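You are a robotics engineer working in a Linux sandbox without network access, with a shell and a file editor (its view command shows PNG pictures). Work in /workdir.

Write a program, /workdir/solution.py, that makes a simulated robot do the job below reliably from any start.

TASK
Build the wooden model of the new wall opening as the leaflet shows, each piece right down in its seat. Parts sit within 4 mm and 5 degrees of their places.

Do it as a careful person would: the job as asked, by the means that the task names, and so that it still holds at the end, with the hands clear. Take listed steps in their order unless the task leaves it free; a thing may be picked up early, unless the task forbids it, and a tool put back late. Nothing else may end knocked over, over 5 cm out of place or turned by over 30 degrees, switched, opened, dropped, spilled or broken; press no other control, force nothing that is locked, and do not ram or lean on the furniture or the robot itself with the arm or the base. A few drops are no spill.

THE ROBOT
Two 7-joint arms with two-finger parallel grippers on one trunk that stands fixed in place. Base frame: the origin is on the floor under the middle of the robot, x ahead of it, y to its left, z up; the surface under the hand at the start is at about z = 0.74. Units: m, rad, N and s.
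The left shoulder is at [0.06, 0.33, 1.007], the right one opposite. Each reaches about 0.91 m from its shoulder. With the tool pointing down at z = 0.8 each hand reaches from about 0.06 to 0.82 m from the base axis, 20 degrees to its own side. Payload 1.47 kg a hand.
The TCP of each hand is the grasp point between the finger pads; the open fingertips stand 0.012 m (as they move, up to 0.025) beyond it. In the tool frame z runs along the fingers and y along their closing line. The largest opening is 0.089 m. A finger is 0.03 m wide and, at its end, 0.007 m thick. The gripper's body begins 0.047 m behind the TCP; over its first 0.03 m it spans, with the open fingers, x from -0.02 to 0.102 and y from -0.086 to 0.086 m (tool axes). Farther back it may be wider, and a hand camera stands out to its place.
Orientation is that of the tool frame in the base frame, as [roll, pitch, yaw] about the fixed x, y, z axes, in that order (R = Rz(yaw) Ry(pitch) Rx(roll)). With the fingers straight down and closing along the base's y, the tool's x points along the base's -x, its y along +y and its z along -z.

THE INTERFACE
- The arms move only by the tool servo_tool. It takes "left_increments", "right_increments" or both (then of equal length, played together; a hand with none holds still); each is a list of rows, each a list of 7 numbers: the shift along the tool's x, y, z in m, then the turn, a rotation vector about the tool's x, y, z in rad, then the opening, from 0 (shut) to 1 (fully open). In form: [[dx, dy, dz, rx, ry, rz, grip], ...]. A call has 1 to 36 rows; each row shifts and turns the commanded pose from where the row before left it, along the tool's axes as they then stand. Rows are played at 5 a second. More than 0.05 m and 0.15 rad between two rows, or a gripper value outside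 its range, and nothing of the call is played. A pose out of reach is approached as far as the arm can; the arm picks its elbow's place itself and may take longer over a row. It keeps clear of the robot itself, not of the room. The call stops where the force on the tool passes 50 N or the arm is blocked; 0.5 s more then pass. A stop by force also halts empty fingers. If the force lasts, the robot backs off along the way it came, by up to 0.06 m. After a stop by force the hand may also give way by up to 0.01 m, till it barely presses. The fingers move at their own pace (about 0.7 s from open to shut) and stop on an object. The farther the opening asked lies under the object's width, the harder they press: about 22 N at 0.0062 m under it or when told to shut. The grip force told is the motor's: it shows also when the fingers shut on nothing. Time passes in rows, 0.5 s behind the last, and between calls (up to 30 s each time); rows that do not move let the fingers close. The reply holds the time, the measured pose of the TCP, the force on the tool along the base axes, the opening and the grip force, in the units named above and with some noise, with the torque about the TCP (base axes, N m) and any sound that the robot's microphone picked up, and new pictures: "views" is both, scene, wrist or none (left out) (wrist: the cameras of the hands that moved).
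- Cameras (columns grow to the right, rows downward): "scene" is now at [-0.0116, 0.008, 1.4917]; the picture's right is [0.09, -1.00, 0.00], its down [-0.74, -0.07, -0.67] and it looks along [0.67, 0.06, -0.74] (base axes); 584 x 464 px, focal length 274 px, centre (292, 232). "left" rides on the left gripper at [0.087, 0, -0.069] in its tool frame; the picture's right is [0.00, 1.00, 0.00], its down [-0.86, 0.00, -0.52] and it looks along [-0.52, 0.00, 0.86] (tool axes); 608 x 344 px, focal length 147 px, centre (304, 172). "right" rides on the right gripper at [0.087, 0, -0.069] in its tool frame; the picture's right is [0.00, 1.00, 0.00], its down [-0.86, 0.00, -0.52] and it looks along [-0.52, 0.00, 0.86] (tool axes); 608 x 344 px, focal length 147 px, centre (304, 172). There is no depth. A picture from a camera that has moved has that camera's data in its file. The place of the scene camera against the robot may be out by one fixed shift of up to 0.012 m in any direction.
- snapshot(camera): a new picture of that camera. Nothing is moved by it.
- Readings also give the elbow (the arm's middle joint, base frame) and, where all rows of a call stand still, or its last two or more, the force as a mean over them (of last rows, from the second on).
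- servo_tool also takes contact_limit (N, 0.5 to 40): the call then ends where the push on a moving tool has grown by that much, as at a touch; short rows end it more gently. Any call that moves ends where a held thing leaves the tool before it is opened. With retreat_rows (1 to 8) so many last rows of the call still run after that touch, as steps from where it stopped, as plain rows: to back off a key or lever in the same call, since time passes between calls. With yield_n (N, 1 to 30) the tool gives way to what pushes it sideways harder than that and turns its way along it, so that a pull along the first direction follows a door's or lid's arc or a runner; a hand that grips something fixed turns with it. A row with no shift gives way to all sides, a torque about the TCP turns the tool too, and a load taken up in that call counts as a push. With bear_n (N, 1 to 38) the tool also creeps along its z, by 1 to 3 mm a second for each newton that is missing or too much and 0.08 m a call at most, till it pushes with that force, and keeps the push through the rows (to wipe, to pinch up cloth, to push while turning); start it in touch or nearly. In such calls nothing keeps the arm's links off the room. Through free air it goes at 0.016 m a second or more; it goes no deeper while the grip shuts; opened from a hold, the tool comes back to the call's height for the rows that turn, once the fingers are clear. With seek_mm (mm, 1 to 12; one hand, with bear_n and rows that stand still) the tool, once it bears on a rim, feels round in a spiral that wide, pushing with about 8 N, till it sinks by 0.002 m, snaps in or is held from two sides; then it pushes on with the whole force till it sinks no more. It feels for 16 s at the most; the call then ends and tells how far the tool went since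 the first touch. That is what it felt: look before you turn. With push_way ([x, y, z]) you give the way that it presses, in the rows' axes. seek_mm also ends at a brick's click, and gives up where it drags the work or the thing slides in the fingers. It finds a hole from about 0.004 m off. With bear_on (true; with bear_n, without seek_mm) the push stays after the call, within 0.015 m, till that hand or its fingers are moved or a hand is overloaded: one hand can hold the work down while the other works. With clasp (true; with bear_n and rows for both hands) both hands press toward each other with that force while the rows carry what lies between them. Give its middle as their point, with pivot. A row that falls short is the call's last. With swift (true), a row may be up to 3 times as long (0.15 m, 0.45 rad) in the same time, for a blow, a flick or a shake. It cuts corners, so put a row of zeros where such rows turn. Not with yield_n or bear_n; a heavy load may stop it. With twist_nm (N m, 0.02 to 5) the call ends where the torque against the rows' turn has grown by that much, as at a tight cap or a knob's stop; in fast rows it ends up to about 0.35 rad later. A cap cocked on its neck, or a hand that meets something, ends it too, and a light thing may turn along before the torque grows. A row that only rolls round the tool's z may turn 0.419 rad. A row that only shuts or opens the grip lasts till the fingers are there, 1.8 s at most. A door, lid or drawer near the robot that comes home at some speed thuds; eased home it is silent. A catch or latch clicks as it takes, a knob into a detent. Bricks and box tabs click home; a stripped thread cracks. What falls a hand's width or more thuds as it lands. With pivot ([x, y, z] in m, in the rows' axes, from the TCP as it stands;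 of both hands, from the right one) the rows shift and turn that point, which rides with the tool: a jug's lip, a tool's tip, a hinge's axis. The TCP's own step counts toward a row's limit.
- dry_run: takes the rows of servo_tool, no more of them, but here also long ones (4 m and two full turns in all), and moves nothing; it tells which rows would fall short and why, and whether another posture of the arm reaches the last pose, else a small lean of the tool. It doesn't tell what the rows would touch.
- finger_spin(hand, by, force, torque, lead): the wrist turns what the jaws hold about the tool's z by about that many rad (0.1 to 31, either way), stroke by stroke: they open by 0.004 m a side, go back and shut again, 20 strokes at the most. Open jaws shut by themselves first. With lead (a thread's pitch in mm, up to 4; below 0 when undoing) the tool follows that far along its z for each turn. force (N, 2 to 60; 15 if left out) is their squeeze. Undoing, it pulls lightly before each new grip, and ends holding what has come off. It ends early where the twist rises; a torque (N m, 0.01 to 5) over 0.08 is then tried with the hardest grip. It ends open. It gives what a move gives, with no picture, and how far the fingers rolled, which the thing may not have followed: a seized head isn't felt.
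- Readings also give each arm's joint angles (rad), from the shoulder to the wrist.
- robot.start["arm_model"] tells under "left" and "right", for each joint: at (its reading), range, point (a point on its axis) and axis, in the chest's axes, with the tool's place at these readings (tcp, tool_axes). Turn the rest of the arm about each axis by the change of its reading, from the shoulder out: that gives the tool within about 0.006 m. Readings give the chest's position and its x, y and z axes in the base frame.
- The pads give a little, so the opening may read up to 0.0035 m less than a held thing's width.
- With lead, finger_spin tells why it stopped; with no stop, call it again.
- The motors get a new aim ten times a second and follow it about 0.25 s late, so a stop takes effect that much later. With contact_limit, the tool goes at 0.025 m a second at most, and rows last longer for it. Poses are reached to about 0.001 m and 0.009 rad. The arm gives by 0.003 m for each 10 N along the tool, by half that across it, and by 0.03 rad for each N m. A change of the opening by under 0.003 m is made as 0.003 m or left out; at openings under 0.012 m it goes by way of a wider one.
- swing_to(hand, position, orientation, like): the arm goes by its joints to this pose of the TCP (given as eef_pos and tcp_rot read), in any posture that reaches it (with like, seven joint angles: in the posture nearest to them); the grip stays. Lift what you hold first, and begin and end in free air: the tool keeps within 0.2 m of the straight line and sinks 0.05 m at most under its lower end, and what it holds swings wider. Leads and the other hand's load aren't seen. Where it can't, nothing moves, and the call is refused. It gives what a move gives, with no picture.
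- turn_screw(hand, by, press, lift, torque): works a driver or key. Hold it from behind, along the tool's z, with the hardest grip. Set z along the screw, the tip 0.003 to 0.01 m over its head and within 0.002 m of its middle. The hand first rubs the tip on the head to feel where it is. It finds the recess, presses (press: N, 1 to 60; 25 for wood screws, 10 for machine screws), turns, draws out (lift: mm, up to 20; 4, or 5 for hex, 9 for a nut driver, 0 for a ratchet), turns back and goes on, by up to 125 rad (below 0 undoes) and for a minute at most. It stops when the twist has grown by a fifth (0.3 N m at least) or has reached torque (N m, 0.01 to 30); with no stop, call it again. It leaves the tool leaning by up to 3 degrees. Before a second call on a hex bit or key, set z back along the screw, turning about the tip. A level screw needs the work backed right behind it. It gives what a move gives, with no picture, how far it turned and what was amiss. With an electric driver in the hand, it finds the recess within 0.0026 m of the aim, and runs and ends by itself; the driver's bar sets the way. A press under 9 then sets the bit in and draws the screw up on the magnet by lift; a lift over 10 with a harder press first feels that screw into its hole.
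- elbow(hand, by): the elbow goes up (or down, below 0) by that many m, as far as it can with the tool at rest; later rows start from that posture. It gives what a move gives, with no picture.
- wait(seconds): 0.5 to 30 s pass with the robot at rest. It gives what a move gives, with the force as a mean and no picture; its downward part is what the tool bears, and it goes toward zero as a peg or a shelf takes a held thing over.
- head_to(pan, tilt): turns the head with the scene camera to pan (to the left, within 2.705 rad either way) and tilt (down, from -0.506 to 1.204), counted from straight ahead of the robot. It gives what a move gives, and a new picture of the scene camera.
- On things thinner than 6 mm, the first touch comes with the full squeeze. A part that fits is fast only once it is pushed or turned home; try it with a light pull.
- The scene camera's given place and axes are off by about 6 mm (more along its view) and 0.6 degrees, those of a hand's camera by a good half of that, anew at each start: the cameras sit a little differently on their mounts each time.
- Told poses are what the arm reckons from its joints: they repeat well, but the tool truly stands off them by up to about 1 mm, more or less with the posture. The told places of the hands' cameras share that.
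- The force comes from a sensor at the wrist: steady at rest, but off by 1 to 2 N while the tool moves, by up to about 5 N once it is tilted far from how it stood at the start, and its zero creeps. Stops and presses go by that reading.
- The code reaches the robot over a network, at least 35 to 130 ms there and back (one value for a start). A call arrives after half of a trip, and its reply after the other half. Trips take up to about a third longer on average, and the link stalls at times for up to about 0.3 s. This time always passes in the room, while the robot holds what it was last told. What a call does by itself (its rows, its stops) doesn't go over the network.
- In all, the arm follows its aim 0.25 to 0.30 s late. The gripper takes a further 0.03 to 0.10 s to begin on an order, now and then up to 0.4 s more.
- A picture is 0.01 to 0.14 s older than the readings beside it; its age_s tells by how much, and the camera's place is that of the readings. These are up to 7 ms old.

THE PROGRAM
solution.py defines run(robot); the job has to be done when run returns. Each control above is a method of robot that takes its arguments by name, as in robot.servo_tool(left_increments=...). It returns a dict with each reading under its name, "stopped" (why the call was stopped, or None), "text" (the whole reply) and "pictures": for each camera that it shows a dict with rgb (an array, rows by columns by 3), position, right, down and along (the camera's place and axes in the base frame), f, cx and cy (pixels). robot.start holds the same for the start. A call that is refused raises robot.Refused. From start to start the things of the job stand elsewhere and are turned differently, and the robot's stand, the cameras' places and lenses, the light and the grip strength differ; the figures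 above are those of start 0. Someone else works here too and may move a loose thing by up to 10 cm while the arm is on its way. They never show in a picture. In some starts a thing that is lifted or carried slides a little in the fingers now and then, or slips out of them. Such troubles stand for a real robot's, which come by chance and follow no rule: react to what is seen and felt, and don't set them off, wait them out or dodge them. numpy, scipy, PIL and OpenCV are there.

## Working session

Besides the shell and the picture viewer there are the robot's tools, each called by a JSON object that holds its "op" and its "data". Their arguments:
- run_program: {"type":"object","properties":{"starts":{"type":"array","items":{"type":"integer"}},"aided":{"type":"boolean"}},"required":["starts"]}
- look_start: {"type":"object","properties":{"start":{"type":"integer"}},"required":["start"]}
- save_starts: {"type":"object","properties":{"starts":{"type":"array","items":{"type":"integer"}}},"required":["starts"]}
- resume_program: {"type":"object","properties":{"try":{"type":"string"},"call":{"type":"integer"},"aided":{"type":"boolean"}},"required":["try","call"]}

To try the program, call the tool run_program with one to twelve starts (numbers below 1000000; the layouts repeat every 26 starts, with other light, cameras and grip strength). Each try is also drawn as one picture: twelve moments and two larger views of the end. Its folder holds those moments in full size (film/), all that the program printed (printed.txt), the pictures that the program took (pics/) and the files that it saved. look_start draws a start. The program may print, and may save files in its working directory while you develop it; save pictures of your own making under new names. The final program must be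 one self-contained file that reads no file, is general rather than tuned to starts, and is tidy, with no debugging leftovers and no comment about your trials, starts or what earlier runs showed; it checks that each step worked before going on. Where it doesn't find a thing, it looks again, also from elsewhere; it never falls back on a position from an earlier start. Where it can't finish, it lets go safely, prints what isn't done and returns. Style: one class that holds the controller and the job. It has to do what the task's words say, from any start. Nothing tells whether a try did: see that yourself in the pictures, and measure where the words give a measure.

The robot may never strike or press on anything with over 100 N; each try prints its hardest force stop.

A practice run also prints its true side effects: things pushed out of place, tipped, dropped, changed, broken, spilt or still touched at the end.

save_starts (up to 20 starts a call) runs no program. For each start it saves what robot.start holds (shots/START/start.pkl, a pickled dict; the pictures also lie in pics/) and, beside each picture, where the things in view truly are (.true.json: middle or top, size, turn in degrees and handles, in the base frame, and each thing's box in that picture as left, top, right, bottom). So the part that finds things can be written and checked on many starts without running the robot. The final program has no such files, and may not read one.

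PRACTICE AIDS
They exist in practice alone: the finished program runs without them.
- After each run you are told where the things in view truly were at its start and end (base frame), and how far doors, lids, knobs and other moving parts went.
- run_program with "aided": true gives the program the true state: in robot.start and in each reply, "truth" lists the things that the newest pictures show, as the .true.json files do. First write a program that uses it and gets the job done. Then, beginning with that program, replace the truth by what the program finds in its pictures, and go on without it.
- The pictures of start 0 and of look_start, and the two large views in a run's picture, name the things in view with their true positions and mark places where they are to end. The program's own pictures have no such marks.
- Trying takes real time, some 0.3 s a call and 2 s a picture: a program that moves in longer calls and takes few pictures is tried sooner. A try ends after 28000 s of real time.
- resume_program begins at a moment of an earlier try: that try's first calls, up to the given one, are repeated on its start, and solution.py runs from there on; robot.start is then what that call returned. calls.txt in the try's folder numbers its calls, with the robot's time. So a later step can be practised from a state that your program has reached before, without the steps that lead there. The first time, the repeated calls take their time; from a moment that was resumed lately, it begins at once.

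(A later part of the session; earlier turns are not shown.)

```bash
        """A meeting of the hands in mid-air at which the other one gets a proper grip on a piece that the giver holds so."""
        taker, seat, obstacles = OTHER[giver], self.next_seat(piece.kind), self.obstacles([piece])
        giving, best = hand_balls(width + PLACE_GAP), Record(cost=math.inf)
        loaded = np.concatenate([giving, carried(local, piece.shape.balls)])
        for grip, turn in itertools.product(grips_for(piece.kind, False), symmetries(piece.kind)):
            second = local @ turn @ grip.tool
            if grip.cost > best.cost or not -0.75 < second[2, 2] < 0.55:
                continue
            taking = np.concatenate([carried(second @ pose((0.0, 0.0, -back)), hand_balls(grip.opening)) for back in (0.0, 0.025)])
            room = (np.linalg.norm(taking[:, None, :3] - giving[:, :3], axis=2) - taking[:, 3:] - giving[:, 3]).min()
            if room < 0.004:
                continue
            onward = self.seating(taker, seat, grip.tool, obstacles)[0]
            cost = grip.cost + 100 * max(0.0, 0.012 - room) + (onward if piece.kind in STUDS else min(onward, DETOUR))
            side, up = (vector / np.linalg.norm(vector) for vector in ((second[:3, 2] - (0, 0, 1)) * SIDE[giver], -second[:3, 2] - (0, 0, 1)))
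            for place in MEETING_PLACES if cost < best.cost else ():
                tool = place @ pose(matrix=[np.cross(side, up), side, up]) @ pose(-second[:3, 3] / 2)
                total = cost + place[2, 3] + self.strain(giver, tool) + self.strain(taker, tool @ second)
                if total < best.cost and self.clearance(giver, [tool], np.concatenate([loaded, taking]), obstacles) > 0.05:
                    best = Record(cost=total, giver=giver, piece=piece, turn=turn, grip=grip, tool=tool)
        return best

    def plan_rescue(self, piece):
        """The pick of a stray piece from which it is best handed over."""
        obstacles, best = self.obstacles([piece]), Record(cost=math.inf)
        picks = [Record(cost=grip.cost + self.pick_cost(hand, piece, grip, obstacles), hand=hand, piece=piece, grip=grip)
                 for grip in self.stray_grips(piece) for hand in HANDS]
        for pick in sorted(picks, key=lambda each: each.cost)[:60]:
            if pick.cost + 1.0 < best.cost:
                pick.cost += min(3 * DETOUR, self.plan_handover(pick.hand, piece, inverse(pick.grip.tool), pick.grip.width).cost)
                best = min(best, pick, key=lambda each: each.cost)
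        return best

''')
sub('e','''[(self.frame(thing), thing.shape.boxes) for thing in self.things if thing is not self.base])''','''[(self.frame(thing), thing.shape.boxes) for thing in self.things if thing is not self.base])''')
EOF
cat > src/f_job.py <<'EOF'
    # ---- finding things

    def lookouts(self, hand):
        """Tool poses high over the bench; their differing headings also show how the camera sits on the hand."""
        side = SIDE[hand]
        return [tool_pose((x, y * side, z), heading * side, tilt) for x, y, z, heading, tilt in
                ((0.42, 0.27, 1.10, 0.0, 0.54), (0.74, 0.18, 1.10, -0.25, 0.6), (0.56, 0.04, 1.09, -1.9, 0.3), (0.50, 0.14, 1.09, 1.35, 0.3))]

    def view_from(self, hand, tool, slack=0.0):
        self.use(hand)
        self.travel(hand, tool, slack)
        return self.look(hand)

    def bench_views(self):
        return [self.view_from(hand, tool, slack=0.1) for hand in HANDS for tool in self.lookouts(hand)]

    def views_round(self, point, radius=0.15):
        """Pictures straight down from four sides of a point."""
        stops = []
        for offset in np.array([(-1, 0), (0, 1), (1, 0), (0, -1)]) * radius:
            x, y = np.clip(point[:2] + offset, (0.28, -0.6), (0.9, 0.6))
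            hand = HANDS[int(y < 0 if abs(y) > 0.12 else point[1] < 0)]
            stops.append((hand, self.within_reach(hand, tool_pose((x - 0.04, y, 0.0), self.bearing(hand, (x, y)), 0.55), 1.07)))
        return [self.view_from(hand, tool, slack=0.1) for hand, tool in sorted(stops, key=lambda stop: stop[0])]

    def survey(self):
        self.things = []
        for hand in HANDS:
            self.move(hand, raised(self.aim[hand], max(0.0, 1.12 - self.aim[hand][2, 3])))
        views = self.bench_views()
        if not self.take_stock(views) and not self.take_stock(views + self.views_round(np.array([0.6, -0.1]), 0.25)):
            raise Trouble("the model or the rack of studs can't be found")

    def take_stock(self, views):
        """Finds the things on the bench and how the cameras sit; tells whether the model and the rack are there."""
        self.things = []
        self.base = self.discover(views, "base", least=0.35)
        if self.base:
            self.fit(views, [self.base], ON_TABLE, (4, 3, 2), calibrate=True)
        self.rack = self.base and self.discover(views, "rack", least=0.45)
        if not self.rack:
            return False
        for kind in ("leaflet", "plate", "header") + ("joist",) * len(NOTCHES):
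            self.discover(views, kind)
        support = self.fit(views, self.of_kind("base", "rack", "plate", "header", "joist"), ON_TABLE, (2, 2, 1.5, 1.5), calibrate=True)
        self.tint = {hand: np.median([view.tint for view in views if view.hand == hand], axis=0) for hand in HANDS}
        xs, ys = np.arange(*BENCH[:2], 0.01), np.arange(*BENCH[2:], 0.01)
        bare = cv2.blur(self.plan_view(views, "table", 0.0, xs, ys, unseen=1.0), (3, 3))
        bare[:, :3] = bare[0] = bare[-1] = 0.0
        rows, columns = np.nonzero(bare[::2, ::2] < 0.3)
        balls = np.c_[xs[2 * columns], ys[2 * rows], np.full(len(rows), self.table), np.zeros(len(rows))]
        self.clutter = balls[self.gaps(balls, self.obstacles()) > 0.04, :2]
        self.note("survey", support, self.mount)
        return True

    def missing(self):
        return [kind for kind in SPECS for _ in range(sum(seat.kind == kind for seat in self.seats) - len(self.of_kind(kind)))]

    def hunt(self):
        """Looks for the pieces that are missing: round where one was last seen, then over the whole bench."""
        views, hint, self.last_seen = [], self.last_seen, None
        if hint is not None and self.missing():
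            views = self.views_round(hint)
            self.find_missing(views, np.repeat(hint[:2], 2) + (-0.3, 0.3, -0.3, 0.3))
        if self.missing():
            views += self.bench_views()
            self.find_missing(views, BENCH)
        for place in ((0.75, 0.25), (0.75, -0.25), (0.4, 0.35), (0.4, -0.35)):
            if self.missing():
                self.find_missing(self.views_round(np.array(place)), np.repeat(place, 2) + (-0.3, 0.3, -0.3, 0.3))

    def find_missing(self, views, area):
        for piece in self.loose():
            match, count = self.paint_match(views, piece)
            if count > 40 and match < 0.2:
                self.forget(piece)
        for kind in self.missing():
            piece = self.locate(views, kind, area)
            for seat in self.seats if piece else ():
                if seat.kind == kind and seat.piece is None and piece.seat is None and self.sits(piece, seat):
                    self.seat_piece(piece, seat)

    def sits(self, piece, seat):
        """Whether a piece is in a seat, either way round."""
        change = min((inverse(frame) @ self.frame(piece) for frame in self.seat_frames(seat)), key=lambda each: -each[0, 0])
        miss = apply(change, piece.shape.middle) - piece.shape.middle
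        self.note("sits", piece.kind, miss * 1000, rotvec(change[:3, :3]) * 1000)
        return np.linalg.norm(miss) < 0.004 and abs(miss[2]) < 0.003 and np.linalg.norm(rotvec(change[:3, :3])) < 0.06

    def seat_piece(self, piece, seat):
        piece.parent, piece.local, piece.seat, seat.piece = self.base, seat.local, seat, piece

    def find_again(self, thing, view):
        """Searches for a thing on the table in the picture at hand, then from all round."""
        if thing.kind in PATTERNS and not self.stray(thing) and self.search([view], thing, near=True, least=0.7):
            return
        if thing.kind in SPECS:
            self.lose(thing)
            return
        views = self.views_round(self.frame(thing)[:3, 3])
        if not self.search(views, thing, near=True, least=0.45) and not self.search(views + self.bench_views(), thing, least=0.45):
            raise Trouble("the %s can't be found" % thing.kind)

    def confirm(self, view, thing):
        """Refines the place of a thing that rests on something. If it is no longer there, finds it and gives False."""
        before, fits = thing.local, []
        for bonus, reaches in ((0.05, (2, 1.5)), (0.0, (5, 4, 3, 2, 1.5))):
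            thing.local = before
            quality = self.settle([view], thing, reaches, paint=thing.kind in SPECS and not self.stray(thing))
            fits.append((quality + bonus, thing.local))
        quality, thing.local = max(fits, key=lambda entry: entry[0])
        self.note("confirm", thing.kind, fits[0][0] - 0.05, fits[1][0], (thing.local - before)[:2, 3] * 1000, round(wrap(yaw_of(thing.local) - yaw_of(before)) * 1000))
        if quality > (0.5 if self.stray(thing) else 0.62):
            return True
        thing.local = before
        self.find_again(thing, view)
        return False

    def refine_seated(self, views, piece, play=1.0):
        """Fits a piece that stands in another, within the play that it has there."""
        leeway = np.array([5e-4, 5e-4, 3e-4, 0.01, 0.01, 0.02] if piece.kind in STUDS else [0.002, 0.002, 0.001, 0.01, 0.005, 0.01])
        before = piece.local
        support = self.fit(views, [piece], play * leeway)
        change = inverse(before) @ piece.local
        self.note("refine", piece.kind, support, self.in_sight, (change[:3, 3] * 1000).round(1), (rotvec(change[:3, :3]) * 1000).round(0))
        return support

    def check_seat(self, views, seat):
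        """Makes sure that the pictures show a seat's piece right down in it, as far as they show it at all."""
        piece = seat.piece
        support = self.refine_seated(views, piece, play=2.0)
        good = self.in_sight < 10 or (support > 0.35 and self.sits(piece, seat))
        piece.local = seat.local
        if not good:
            self.lose(piece)
            raise Trouble("the %s is not down in its seat" % piece.kind)

    # ---- handling

    def take(self, plan):
        """Picks a piece up. Gives False if it was not where the plan had it."""
        hand, piece, grip = plan.hand, plan.piece, plan.grip
        self.note("take", piece.kind, hand, plan.cost, math.acos(-self.pick_pose(piece, grip)[2, 2]), yaw_of(grip.swing), grip.tool[:3, 3])
        self.tried.append((hand, self.pick_pose(piece, grip)))
        self.use(hand)
        self.opening[hand] = grip.opening
        hover = raised(self.pick_pose(piece, grip), 0.05)
        self.straighten(hand, hover)
        view = self.view_from(hand, hover)
        if not self.confirm(view, piece.parent or piece):
            return False
        if piece.parent and self.refine_seated([view], piece) < 0.35:
            self.lose(piece)
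            return False
        self.close_on(hand, piece, grip, np.array([0.0, 0.0, 1.0]))
        self.tried.pop()
        stopped = self.move(hand, raised(self.aim[hand], 0.035), step=0.005, contact_limit=8)
        if stopped:
            raise Trouble("the %s did not come up: %s" % (piece.kind, stopped))
        return True

    def close_on(self, hand, piece, grip, side):
        """Comes at a piece from that side and shuts the fingers on it."""
        target = self.pick_pose(piece, grip)
        aim = self.aim[hand] @ inverse(self.tool(hand)) @ target
        if self.move(hand, shifted(aim, 0.045 * side), shifted(aim, 0.002 * side), step=0.005, contact_limit=6):
            if distance(self.tool(hand), target) > 0.004:
                raise Trouble("the fingers met something")
            self.move(hand, shifted(self.aim[hand], 0.001 * side))
        else:
            self.steer(hand, target, PADS[None], 0.002 if piece.parent is None else 0.0008)
        self.set_fingers(hand, 0.0)
        self.note("shut", self.state[hand + "_opening"] * 1000, self.force(hand))
        if not (grip.width - 0.004 if grip.proper else 0.006) < self.state[hand + "_opening"] < grip.width + 0.004:
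            raise Trouble("the fingers missed the %s" % piece.kind)
        self.clasp(hand, piece, grip)

    def clasp(self, hand, piece, grip):
        """The pads square a piece and centre it between them."""
        local = inverse(self.tool(hand)) @ self.frame(piece)
        fitting = np.flatnonzero(np.abs(piece.shape.size - self.state[hand + "_opening"]) < 0.004)
        if len(fitting):
            across = max(local[:3, fitting].T, key=lambda axis: abs(axis[1]))
            local = turned(PADS, alignment(across, np.array([0.0, 1.0, 0.0]))) @ local
        sides = apply(local, piece.shape.corners)[:, 1]
        local[1, 3] -= (sides.max() + sides.min()) / 2
        piece.parent, piece.local, piece.proper = hand, local, grip.proper

    def hand_over(self, plan):
        giver, taker, piece, grip = plan.giver, OTHER[plan.giver], plan.piece, plan.grip
        self.note("hand over", plan.cost, plan.tool[:3, 2:].T, grip.tool[:3, 3])
        piece.local = piece.local @ plan.turn
        self.use(giver)
        self.travel(giver, plan.tool)
        self.opening[taker] = grip.opening
        self.travel(taker, self.pick_pose(piece, grip) @ pose((0.0, 0.0, -0.055)))
        before = piece.local
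        support = self.settle([self.look(taker)], piece, (7, 5, 4, 3, 2, 1.5), ANYHOW / 2, paint=False)
        self.note("seen", support, (inverse(before) @ piece.local)[:3, 3] * 1000, rotvec((inverse(before) @ piece.local)[:3, :3]) * 1000)
        if support < 0.35:
            raise Trouble("the %s is not in the %s hand as it should be" % (piece.kind, giver))
        self.close_on(taker, piece, grip, -self.tool(taker)[:3, 2])
        self.draw_back(giver)
        self.park(giver)

    def draw_back(self, hand):
        """Opens an empty hand a little and backs it out along its fingers."""
        if self.opening[hand] == 0:
            self.set_fingers(hand, self.state[hand + "_opening"] + PLACE_GAP)
        self.move(hand, self.aim[hand] @ pose((0.0, 0.0, -0.05)), step=0.005, contact_limit=10)

    def check_grip(self, views, piece):
        """Finds how a piece sits in the fingers from pictures of that hand; the last one is from where it is now."""
        views = [Record(**{**vars(views[-1]), "image": view.image}) for view in views]
        before, across = piece.local, SPECS[piece.kind].across
        piece.local = self.likeliest_slide(views, piece) @ piece.local
        leeway = np.array([7e-4, 7e-4, 7e-4, 0.004, 0.004, 0.004])
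        leeway[across], leeway[3 + across] = 3e-4, 0.005 if piece.kind in STUDS else 0.01
        support = self.fit(views, [piece], leeway, (2, 1.5), pose(apply(inverse(piece.local), PADS)))
        change = inverse(before) @ piece.local
        self.note("grip", round(support, 2), (change[:3, 3] * 1000).round(1), (rotvec(change[:3, :3]) * 1000).round(0))

    def bring(self, hand, piece, frame):
        """Carries a piece to a frame in the air, checking the grip on the last bit; gives the picture from there."""
        goal, balls, obstacles = frame @ inverse(piece.local), self.load_balls(hand), self.obstacles()
        heading = goal[:3, 0] * (1, 1, 0) / np.linalg.norm(goal[:2, 0])
        room = min(0.01, self.clearance(hand, [goal], balls, obstacles) - 0.001)
        stops = [shifted(goal, back * heading + (0.0, 0.0, 0.7 * abs(back))) for back in (-0.03, -0.015, 0.03, 0.015)]
        stops = [stop for stop in stops if self.posture(hand, stop).stretch < 0.64 and self.clearance(hand, [stop], balls, obstacles) > room]
        views = [self.view_from(hand, stop) for stop in stops[:2] + [goal]]
        if piece.proper:
            self.check_grip(views, piece)
        return views[-1]

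    def key_points(self, piece):
        """The points of a piece that meet its seat first."""
        if piece.kind in STUDS:
            return np.zeros((1, 3))
        end = np.eye(3)[piece.shape.along] * piece.shape.high
        return np.array([end, -end])

    def lower(self, hand, piece, goal, depth):
        """Lowers a held piece till it touches, slowly where it enters and where it lands; gives the height left."""
        height = self.frame(piece)[2, 3] - goal[2, 3]
        levels = [height]
        while levels[-1] > -0.002:
            levels.append(levels[-1] - (0.004 if 0.006 < levels[-1] < depth - 0.006 else 0.00125))
        stopped = self.move(hand, *[raised(self.aim[hand], level - height) for level in levels], contact_limit=5)
        height = self.frame(piece)[2, 3] - goal[2, 3]
        self.note("down", round(height * 1000, 1), self.force(hand), bool(stopped))
        return height

    def release(self, hand, piece):
        self.attach(piece, None, self.frame(piece))
        self.set_fingers(hand, self.state[hand + "_opening"] + PLACE_GAP)
        self.move(hand, raised(self.aim[hand], 0.05), step=0.015)

    def put_down(self, hand, piece, frame):
        self.note("put down", frame[:3, 3])
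        self.bring(hand, piece, raised(frame, 0.03))
        if not self.move(hand, raised(frame, 0.005) @ inverse(piece.local), step=0.005, contact_limit=3.5):
            self.lower(hand, piece, frame, 0.0)
        self.release(hand, piece)
        self.attach(piece, None, frame)
        self.rest(piece)
        if abs(piece.local[2, piece.shape.along]) > 0.02:
            self.lose(piece)
        else:
            self.confirm(self.look(hand), piece)

    def stow(self, piece, way=None):
        """Lays a piece elsewhere on the table. Gives False if it was not where it was thought to be."""
        plan = self.best_transfer(piece, [], far=True) if self.stray(piece) else self.plan_stowing(piece, way)
        if plan.cost == math.inf:
            raise Trouble("the %s is out of reach" % piece.kind)
        if not self.take(plan):
            return False
        self.put_down(plan.hand, piece, self.plan_laying(plan.hand, piece, way) if plan.goal is None else plan.goal)
        return not self.missing()

    def pull(self, way):
        """Slides the model over the table by its wall, bearing part of its weight so that it doesn't tip."""
        plan = self.plan_pull(way)
        hand = plan.hand
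        self.note("pull", hand, plan.cost, plan.grip[:3, 3], plan.roll, plan.stroke[-1])
        self.use(hand)
        self.opening[hand] = 0.06
        hover = raised(self.frame(self.base) @ plan.grip, 0.065)
        self.straighten(hand, hover)
        if not self.confirm(self.view_from(hand, hover), self.base):
            return
        if self.move(hand, self.frame(self.base) @ plan.grip, step=0.005, contact_limit=6):
            raise Trouble("the fingers met the wall")
        unloaded, start = self.force(hand)[2], self.tool(hand)
        self.set_fingers(hand, 0.0)
        for shift in [np.zeros(3)] * 3 + list(np.diff(plan.stroke, axis=0)):
            lift = np.clip(((4.0 if plan.roll else 8.5) - unloaded + self.force(hand)[2]) / 3000, -0.003, 0.003)
            stopped = self.move(hand, shifted(self.aim[hand], shift + (0.0, 0.0, lift)), step=0.007)
            self.note("  drag", self.force(hand), self.state[hand + "_torque"], self.state[hand + "_opening"] * 1000, (self.tool(hand) - start)[:3, 3] * 1000)
            if stopped or np.linalg.norm(self.force(hand)[:2]) > 16:
                break
        self.base.local = shifted(self.base.local, (self.tool(hand) - start)[:3, 3] * (1, 1, 0))
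        self.move(hand, raised(self.aim[hand], start[2, 3] - self.tool(hand)[2, 3]), step=0.002)
        self.set_fingers(hand, 0.06)
        self.move(hand, raised(self.aim[hand], 0.065), step=0.015)
        self.confirm(self.look(hand), self.base)

    def aim_frame(self, view, seat):
        """Where a piece is to go, given how the pieces that it meets really stand."""
        frame = self.seat_frame(seat)
        shifts = []
        for piece in [each.piece for each in self.seats if each.piece and each.kind == SPECS[seat.kind].meets]:
            nominal = piece.local
            support = self.refine_seated([view], piece)
            point = piece.shape.high * (0, 0, 1) if piece.kind == "long" else apply(inverse(self.frame(self.base) @ nominal), frame[:3, 3])
            shifts += [apply(piece.local, point) - apply(nominal, point)] * (support > 0.45)
            piece.local = nominal
        x, y, _ = np.mean(shifts, axis=0) if shifts else np.zeros(3)
        if seat.kind == "joist":
            return frame @ flat_pose(x / 2, y / 2, 0.0, x / (2 * SHAPES["joist"].high[1]))
        return frame @ pose((x, y, 0.0))

    def insert(self, hand, piece, seat, frame):
        depth, flip = SPECS[piece.kind].depth, inverse(self.seat_frame(seat)) @ frame
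        for offset in RETRIES:
            view = self.bring(hand, piece, raised(self.seat_frame(seat) @ flip, depth + 0.018))
            if not self.confirm(view, self.base):
                return
            goal = self.aim_frame(view, seat) @ pose(offset) @ flip
            entry = raised(goal, depth + 0.003) @ inverse(piece.local)
            self.move(hand, self.aim[hand] @ inverse(self.tool(hand)) @ entry, step=0.005, contact_limit=6)
            self.steer(hand, entry, apply(piece.local, self.key_points(piece)))
            height = self.lower(hand, piece, goal, depth)
            if height < 0.003:
                break
            self.move(hand, raised(self.aim[hand], depth + 0.012 - height), step=0.005, contact_limit=8)
        else:
            self.put_down(hand, piece, self.plan_laying(hand, piece))
            raise Trouble("the %s won't go into its seat" % piece.kind)
        self.release(hand, piece)
        self.seat_piece(piece, seat)
        view = self.look(hand)
        if self.confirm(view, self.base):
            self.check_seat([view], seat)

    # ---- the job

    def arrange(self):
        """Does the next thing that brings the model and the pieces within easy reach; gives False if there is none."""
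        choice = self.choose_stand()
        pieces = choice.cleared if choice.way is not None else [each for each in self.rehearse(self.base.local)[1] if not self.stray(each)]
        if all(self.stow(piece, choice.way) for piece in pieces) and choice.way is not None:
            self.pull(choice.way)
        return choice.way is not None

    def deal_with(self, hand, piece, seat):
        """Puts a held piece into the seat, or else into the other hand or onto the table."""
        if piece.proper and piece.kind == seat.kind:
            cost, frame = self.seating(hand, seat, inverse(piece.local), self.obstacles())
            if cost < math.inf:
                return self.insert(hand, piece, seat, frame)
        elif not piece.proper:
            plan = self.plan_handover(hand, piece, piece.local, self.state[hand + "_opening"])
            if plan.cost < math.inf and self.setbacks < 2:
                return self.hand_over(plan)
        self.setbacks = 0
        return self.put_down(hand, piece, self.plan_laying(hand, piece))

    def advance(self, seat):
        """Does the next thing that brings a piece nearer to a seat."""
        for hand in HANDS:
            if self.held(hand):
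                return self.deal_with(hand, self.held(hand), seat)
        if self.last_seen is not None or not self.spare(seat.kind):
            return self.hunt()
        for piece in self.loose():
            if self.stray(piece) and (piece.kind == seat.kind or piece.kind not in STUDS):
                plan = self.plan_rescue(piece)
                if plan.cost < math.inf:
                    return self.take(plan)
        if self.pulls_left > 0:
            self.pulls_left = self.pulls_left - 1 if self.arrange() else 0
            return None
        plan = self.plan_for(seat)
        if plan.cost == math.inf:
            self.pulls_left = 3
            raise Trouble("no %s within reach" % seat.kind)
        return self.stow(plan.piece) if plan.goal is None else self.take(plan)

    def inspect(self):
        """Looks the whole model over from four sides."""
        views = self.views_round(self.frame(self.base)[:3, 3])
        self.fit(views, [self.base], ON_TABLE)
        for seat in self.seats[::-1]:
            self.check_seat(views, seat)

    def work(self):
        if self.rack is None:
            self.survey()
            self.hunt()
        for seat in self.seats:
            for _ in range(STEPS_PER_SEAT):
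                if seat.piece is None:
                    self.advance(seat)
                    self.setbacks = 0
            if seat.piece is None:
                raise Trouble("the %s doesn't get to its seat" % seat.kind)
        self.inspect()

    def recover(self):
        """Gets both hands clear of whatever they have met."""
        self.setbacks += 1
        for hand in sorted(HANDS, key=lambda each: self.held(each) is not None):
            self.aim[hand] = self.tool(hand)
            if self.held(hand):
                self.move(hand, raised(self.aim[hand], 0.03), step=0.005, contact_limit=10)
            elif self.clearance(hand, [self.aim[hand]], self.load_balls(hand), self.obstacles(hands=[OTHER[hand]])) < 0.04:
                self.draw_back(hand)

    def withdraw(self):
        """Lays down what a hand still holds and takes both hands out of the way."""
        for hand in HANDS:
            if self.held(hand):
                self.put_down(hand, self.held(hand), self.plan_laying(hand, self.held(hand)))
        for hand in HANDS:
            self.park(hand)

    def persist(self, task, tries):
        """Does a task, recovering from troubles; tells whether it got done."""
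        for attempt in range(tries):
            try:
                if attempt:
                    self.recover()
                task()
                return True
            except (Trouble, self.robot.Refused) as trouble:
                print("Trouble: %s." % trouble)
                self.note("TROUBLE", trouble)
        return False

    def build(self):
        done = self.persist(self.work, PATIENCE)
        if not self.persist(self.withdraw, 3):
            print("Not done: the hands are not clear.")
        for seat in self.seats:
            if seat.piece is None:
                print("Not done: the %s at %+.0f mm from the model's middle." % (seat.kind, seat.local[0, 3] / MM))
        print("The model is built." if done else "The model is not finished.")


def run(robot):
    Builder(robot).build()
EOF
python - <<'EOF'
from ed import *
sub('b','DETOUR, HOPELESS = 3.0, 40.0\n','DETOUR, HOPELESS = 3.0, 40.0\nPATIENCE, STEPS_PER_SEAT = 16, 16\n')
sub('c','''        self.tried = []
''','''        self.tried = []
        self.setbacks = 0
        self.pulls_left = 8
''')
sub('c','reaches=(5, 4, 3, 2, 1.5), leeway=ON_TABLE):','reaches=(5, 4, 3, 2, 1.5), leeway=ON_TABLE, paint=True):')
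sub('c','''        if thing.kind == "leaflet":
            return support''','''        if thing.kind == "leaflet" or not paint:
            return support''')
sub('c','''        paint = [self.paint_match(views, part) for part in [thing] + studs]
        return support * math.sqrt(min(1.0, np.mean([match for match, count in paint if count] or [0.0]) / 0.7))''','''        matches = [self.paint_match(views, part) for part in [thing] + studs]
        return support * math.sqrt(min(1.0, np.mean([match for match, count in matches if count] or [0.0]) / 0.7))''')
s=open('dev.py').read().replace('(u.shape.low+u.shape.high)/2','u.shape.middle').replace('(SHAPES[s.kind].low+SHAPES[s.kind].high)/2','SHAPES[s.kind].middle')
s=s.replace("if d>.0028 or u.parent in HANDS or t['tilt']>1:","if (d>.0028 or u.parent in HANDS) and (d,t['tilt'])!=SEEN.get(u.number) and not SEEN.update({u.number:(d,t['tilt'])}):").replace("class Dev(","SEEN={}\nclass Dev(")
s=s.replace("        print('seat errors',*out)","        self.note('seat errors',*out)")
open('dev.py','w').write(s)
EOF
./build.sh && export OMP_NUM_THREADS=1 OPENBLAS_NUM_THREADS=1 && rm v/stock*.pkl && (timeout 550 python t4.py 0 2 18 & timeout 550 python t4.py 3 8 19; wait)
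```

```text
0 [ 0.64 -0.01] -90 | 46 >[0.35 0.  ] [pr 0.4] [jl 0.4] pull r a0.07 r0.0 13/13 | 8 final 7.7 6s
3 [ 0.62 -0.1 ] 84 | 49 >[ 0.42 -0.14] [pl 0.7] pull r a0.00 r0.0 11/11 | 16 [hr 5.7 t0.9 s-0.7 st0.621] final 7.7 21s
2 [ 0.66 -0.1 ] -90 | 50 >[ 0.49 -0.1 ] [pr 0.4] pull r a0.00 r0.15 4/9 | 13 [jl 3.4 t0.7 s0.2 st0.616] final 7.5 10s
8 [ 0.62 -0.09] -89 | 48 >[ 0.46 -0.1 ] [pl 1.3] [jr 0.4] pull r a0.00 r0.0 9/9 | 5 final 5.2 6s
18 [ 0.6  -0.09] -87 | 54 [pl 4.6 t0.7 s0.0 st0.615] final 47.7 9s
19 [ 0.75 -0.02] -96 | 29 >[0.6 0. ] [pr 0.2] pull r a0.07 r0.45 4/9 | 13 >[0.6 0. ] pull r a0.04 r0.3 4/5 | 7 final 7.1 10s
```

```bash
cd /workdir && wc -l src/*.py dev.py && cat build.sh
```

```text
   109 src/a_math.py
   327 src/b_shapes.py
   335 src/c_see.py
   220 src/d_move.py
   300 src/e_plan.py
   452 src/f_job.py
    62 dev.py
  1805 total
#!/bin/sh
cd /workdir
if [ "$1" = final ]; then cat src/*.py | python strip.py > solution.py; else cat src/*.py dev.py $1 > solution.py; fi
python -c "import ast;ast.parse(open('/workdir/solution.py').read())"
```

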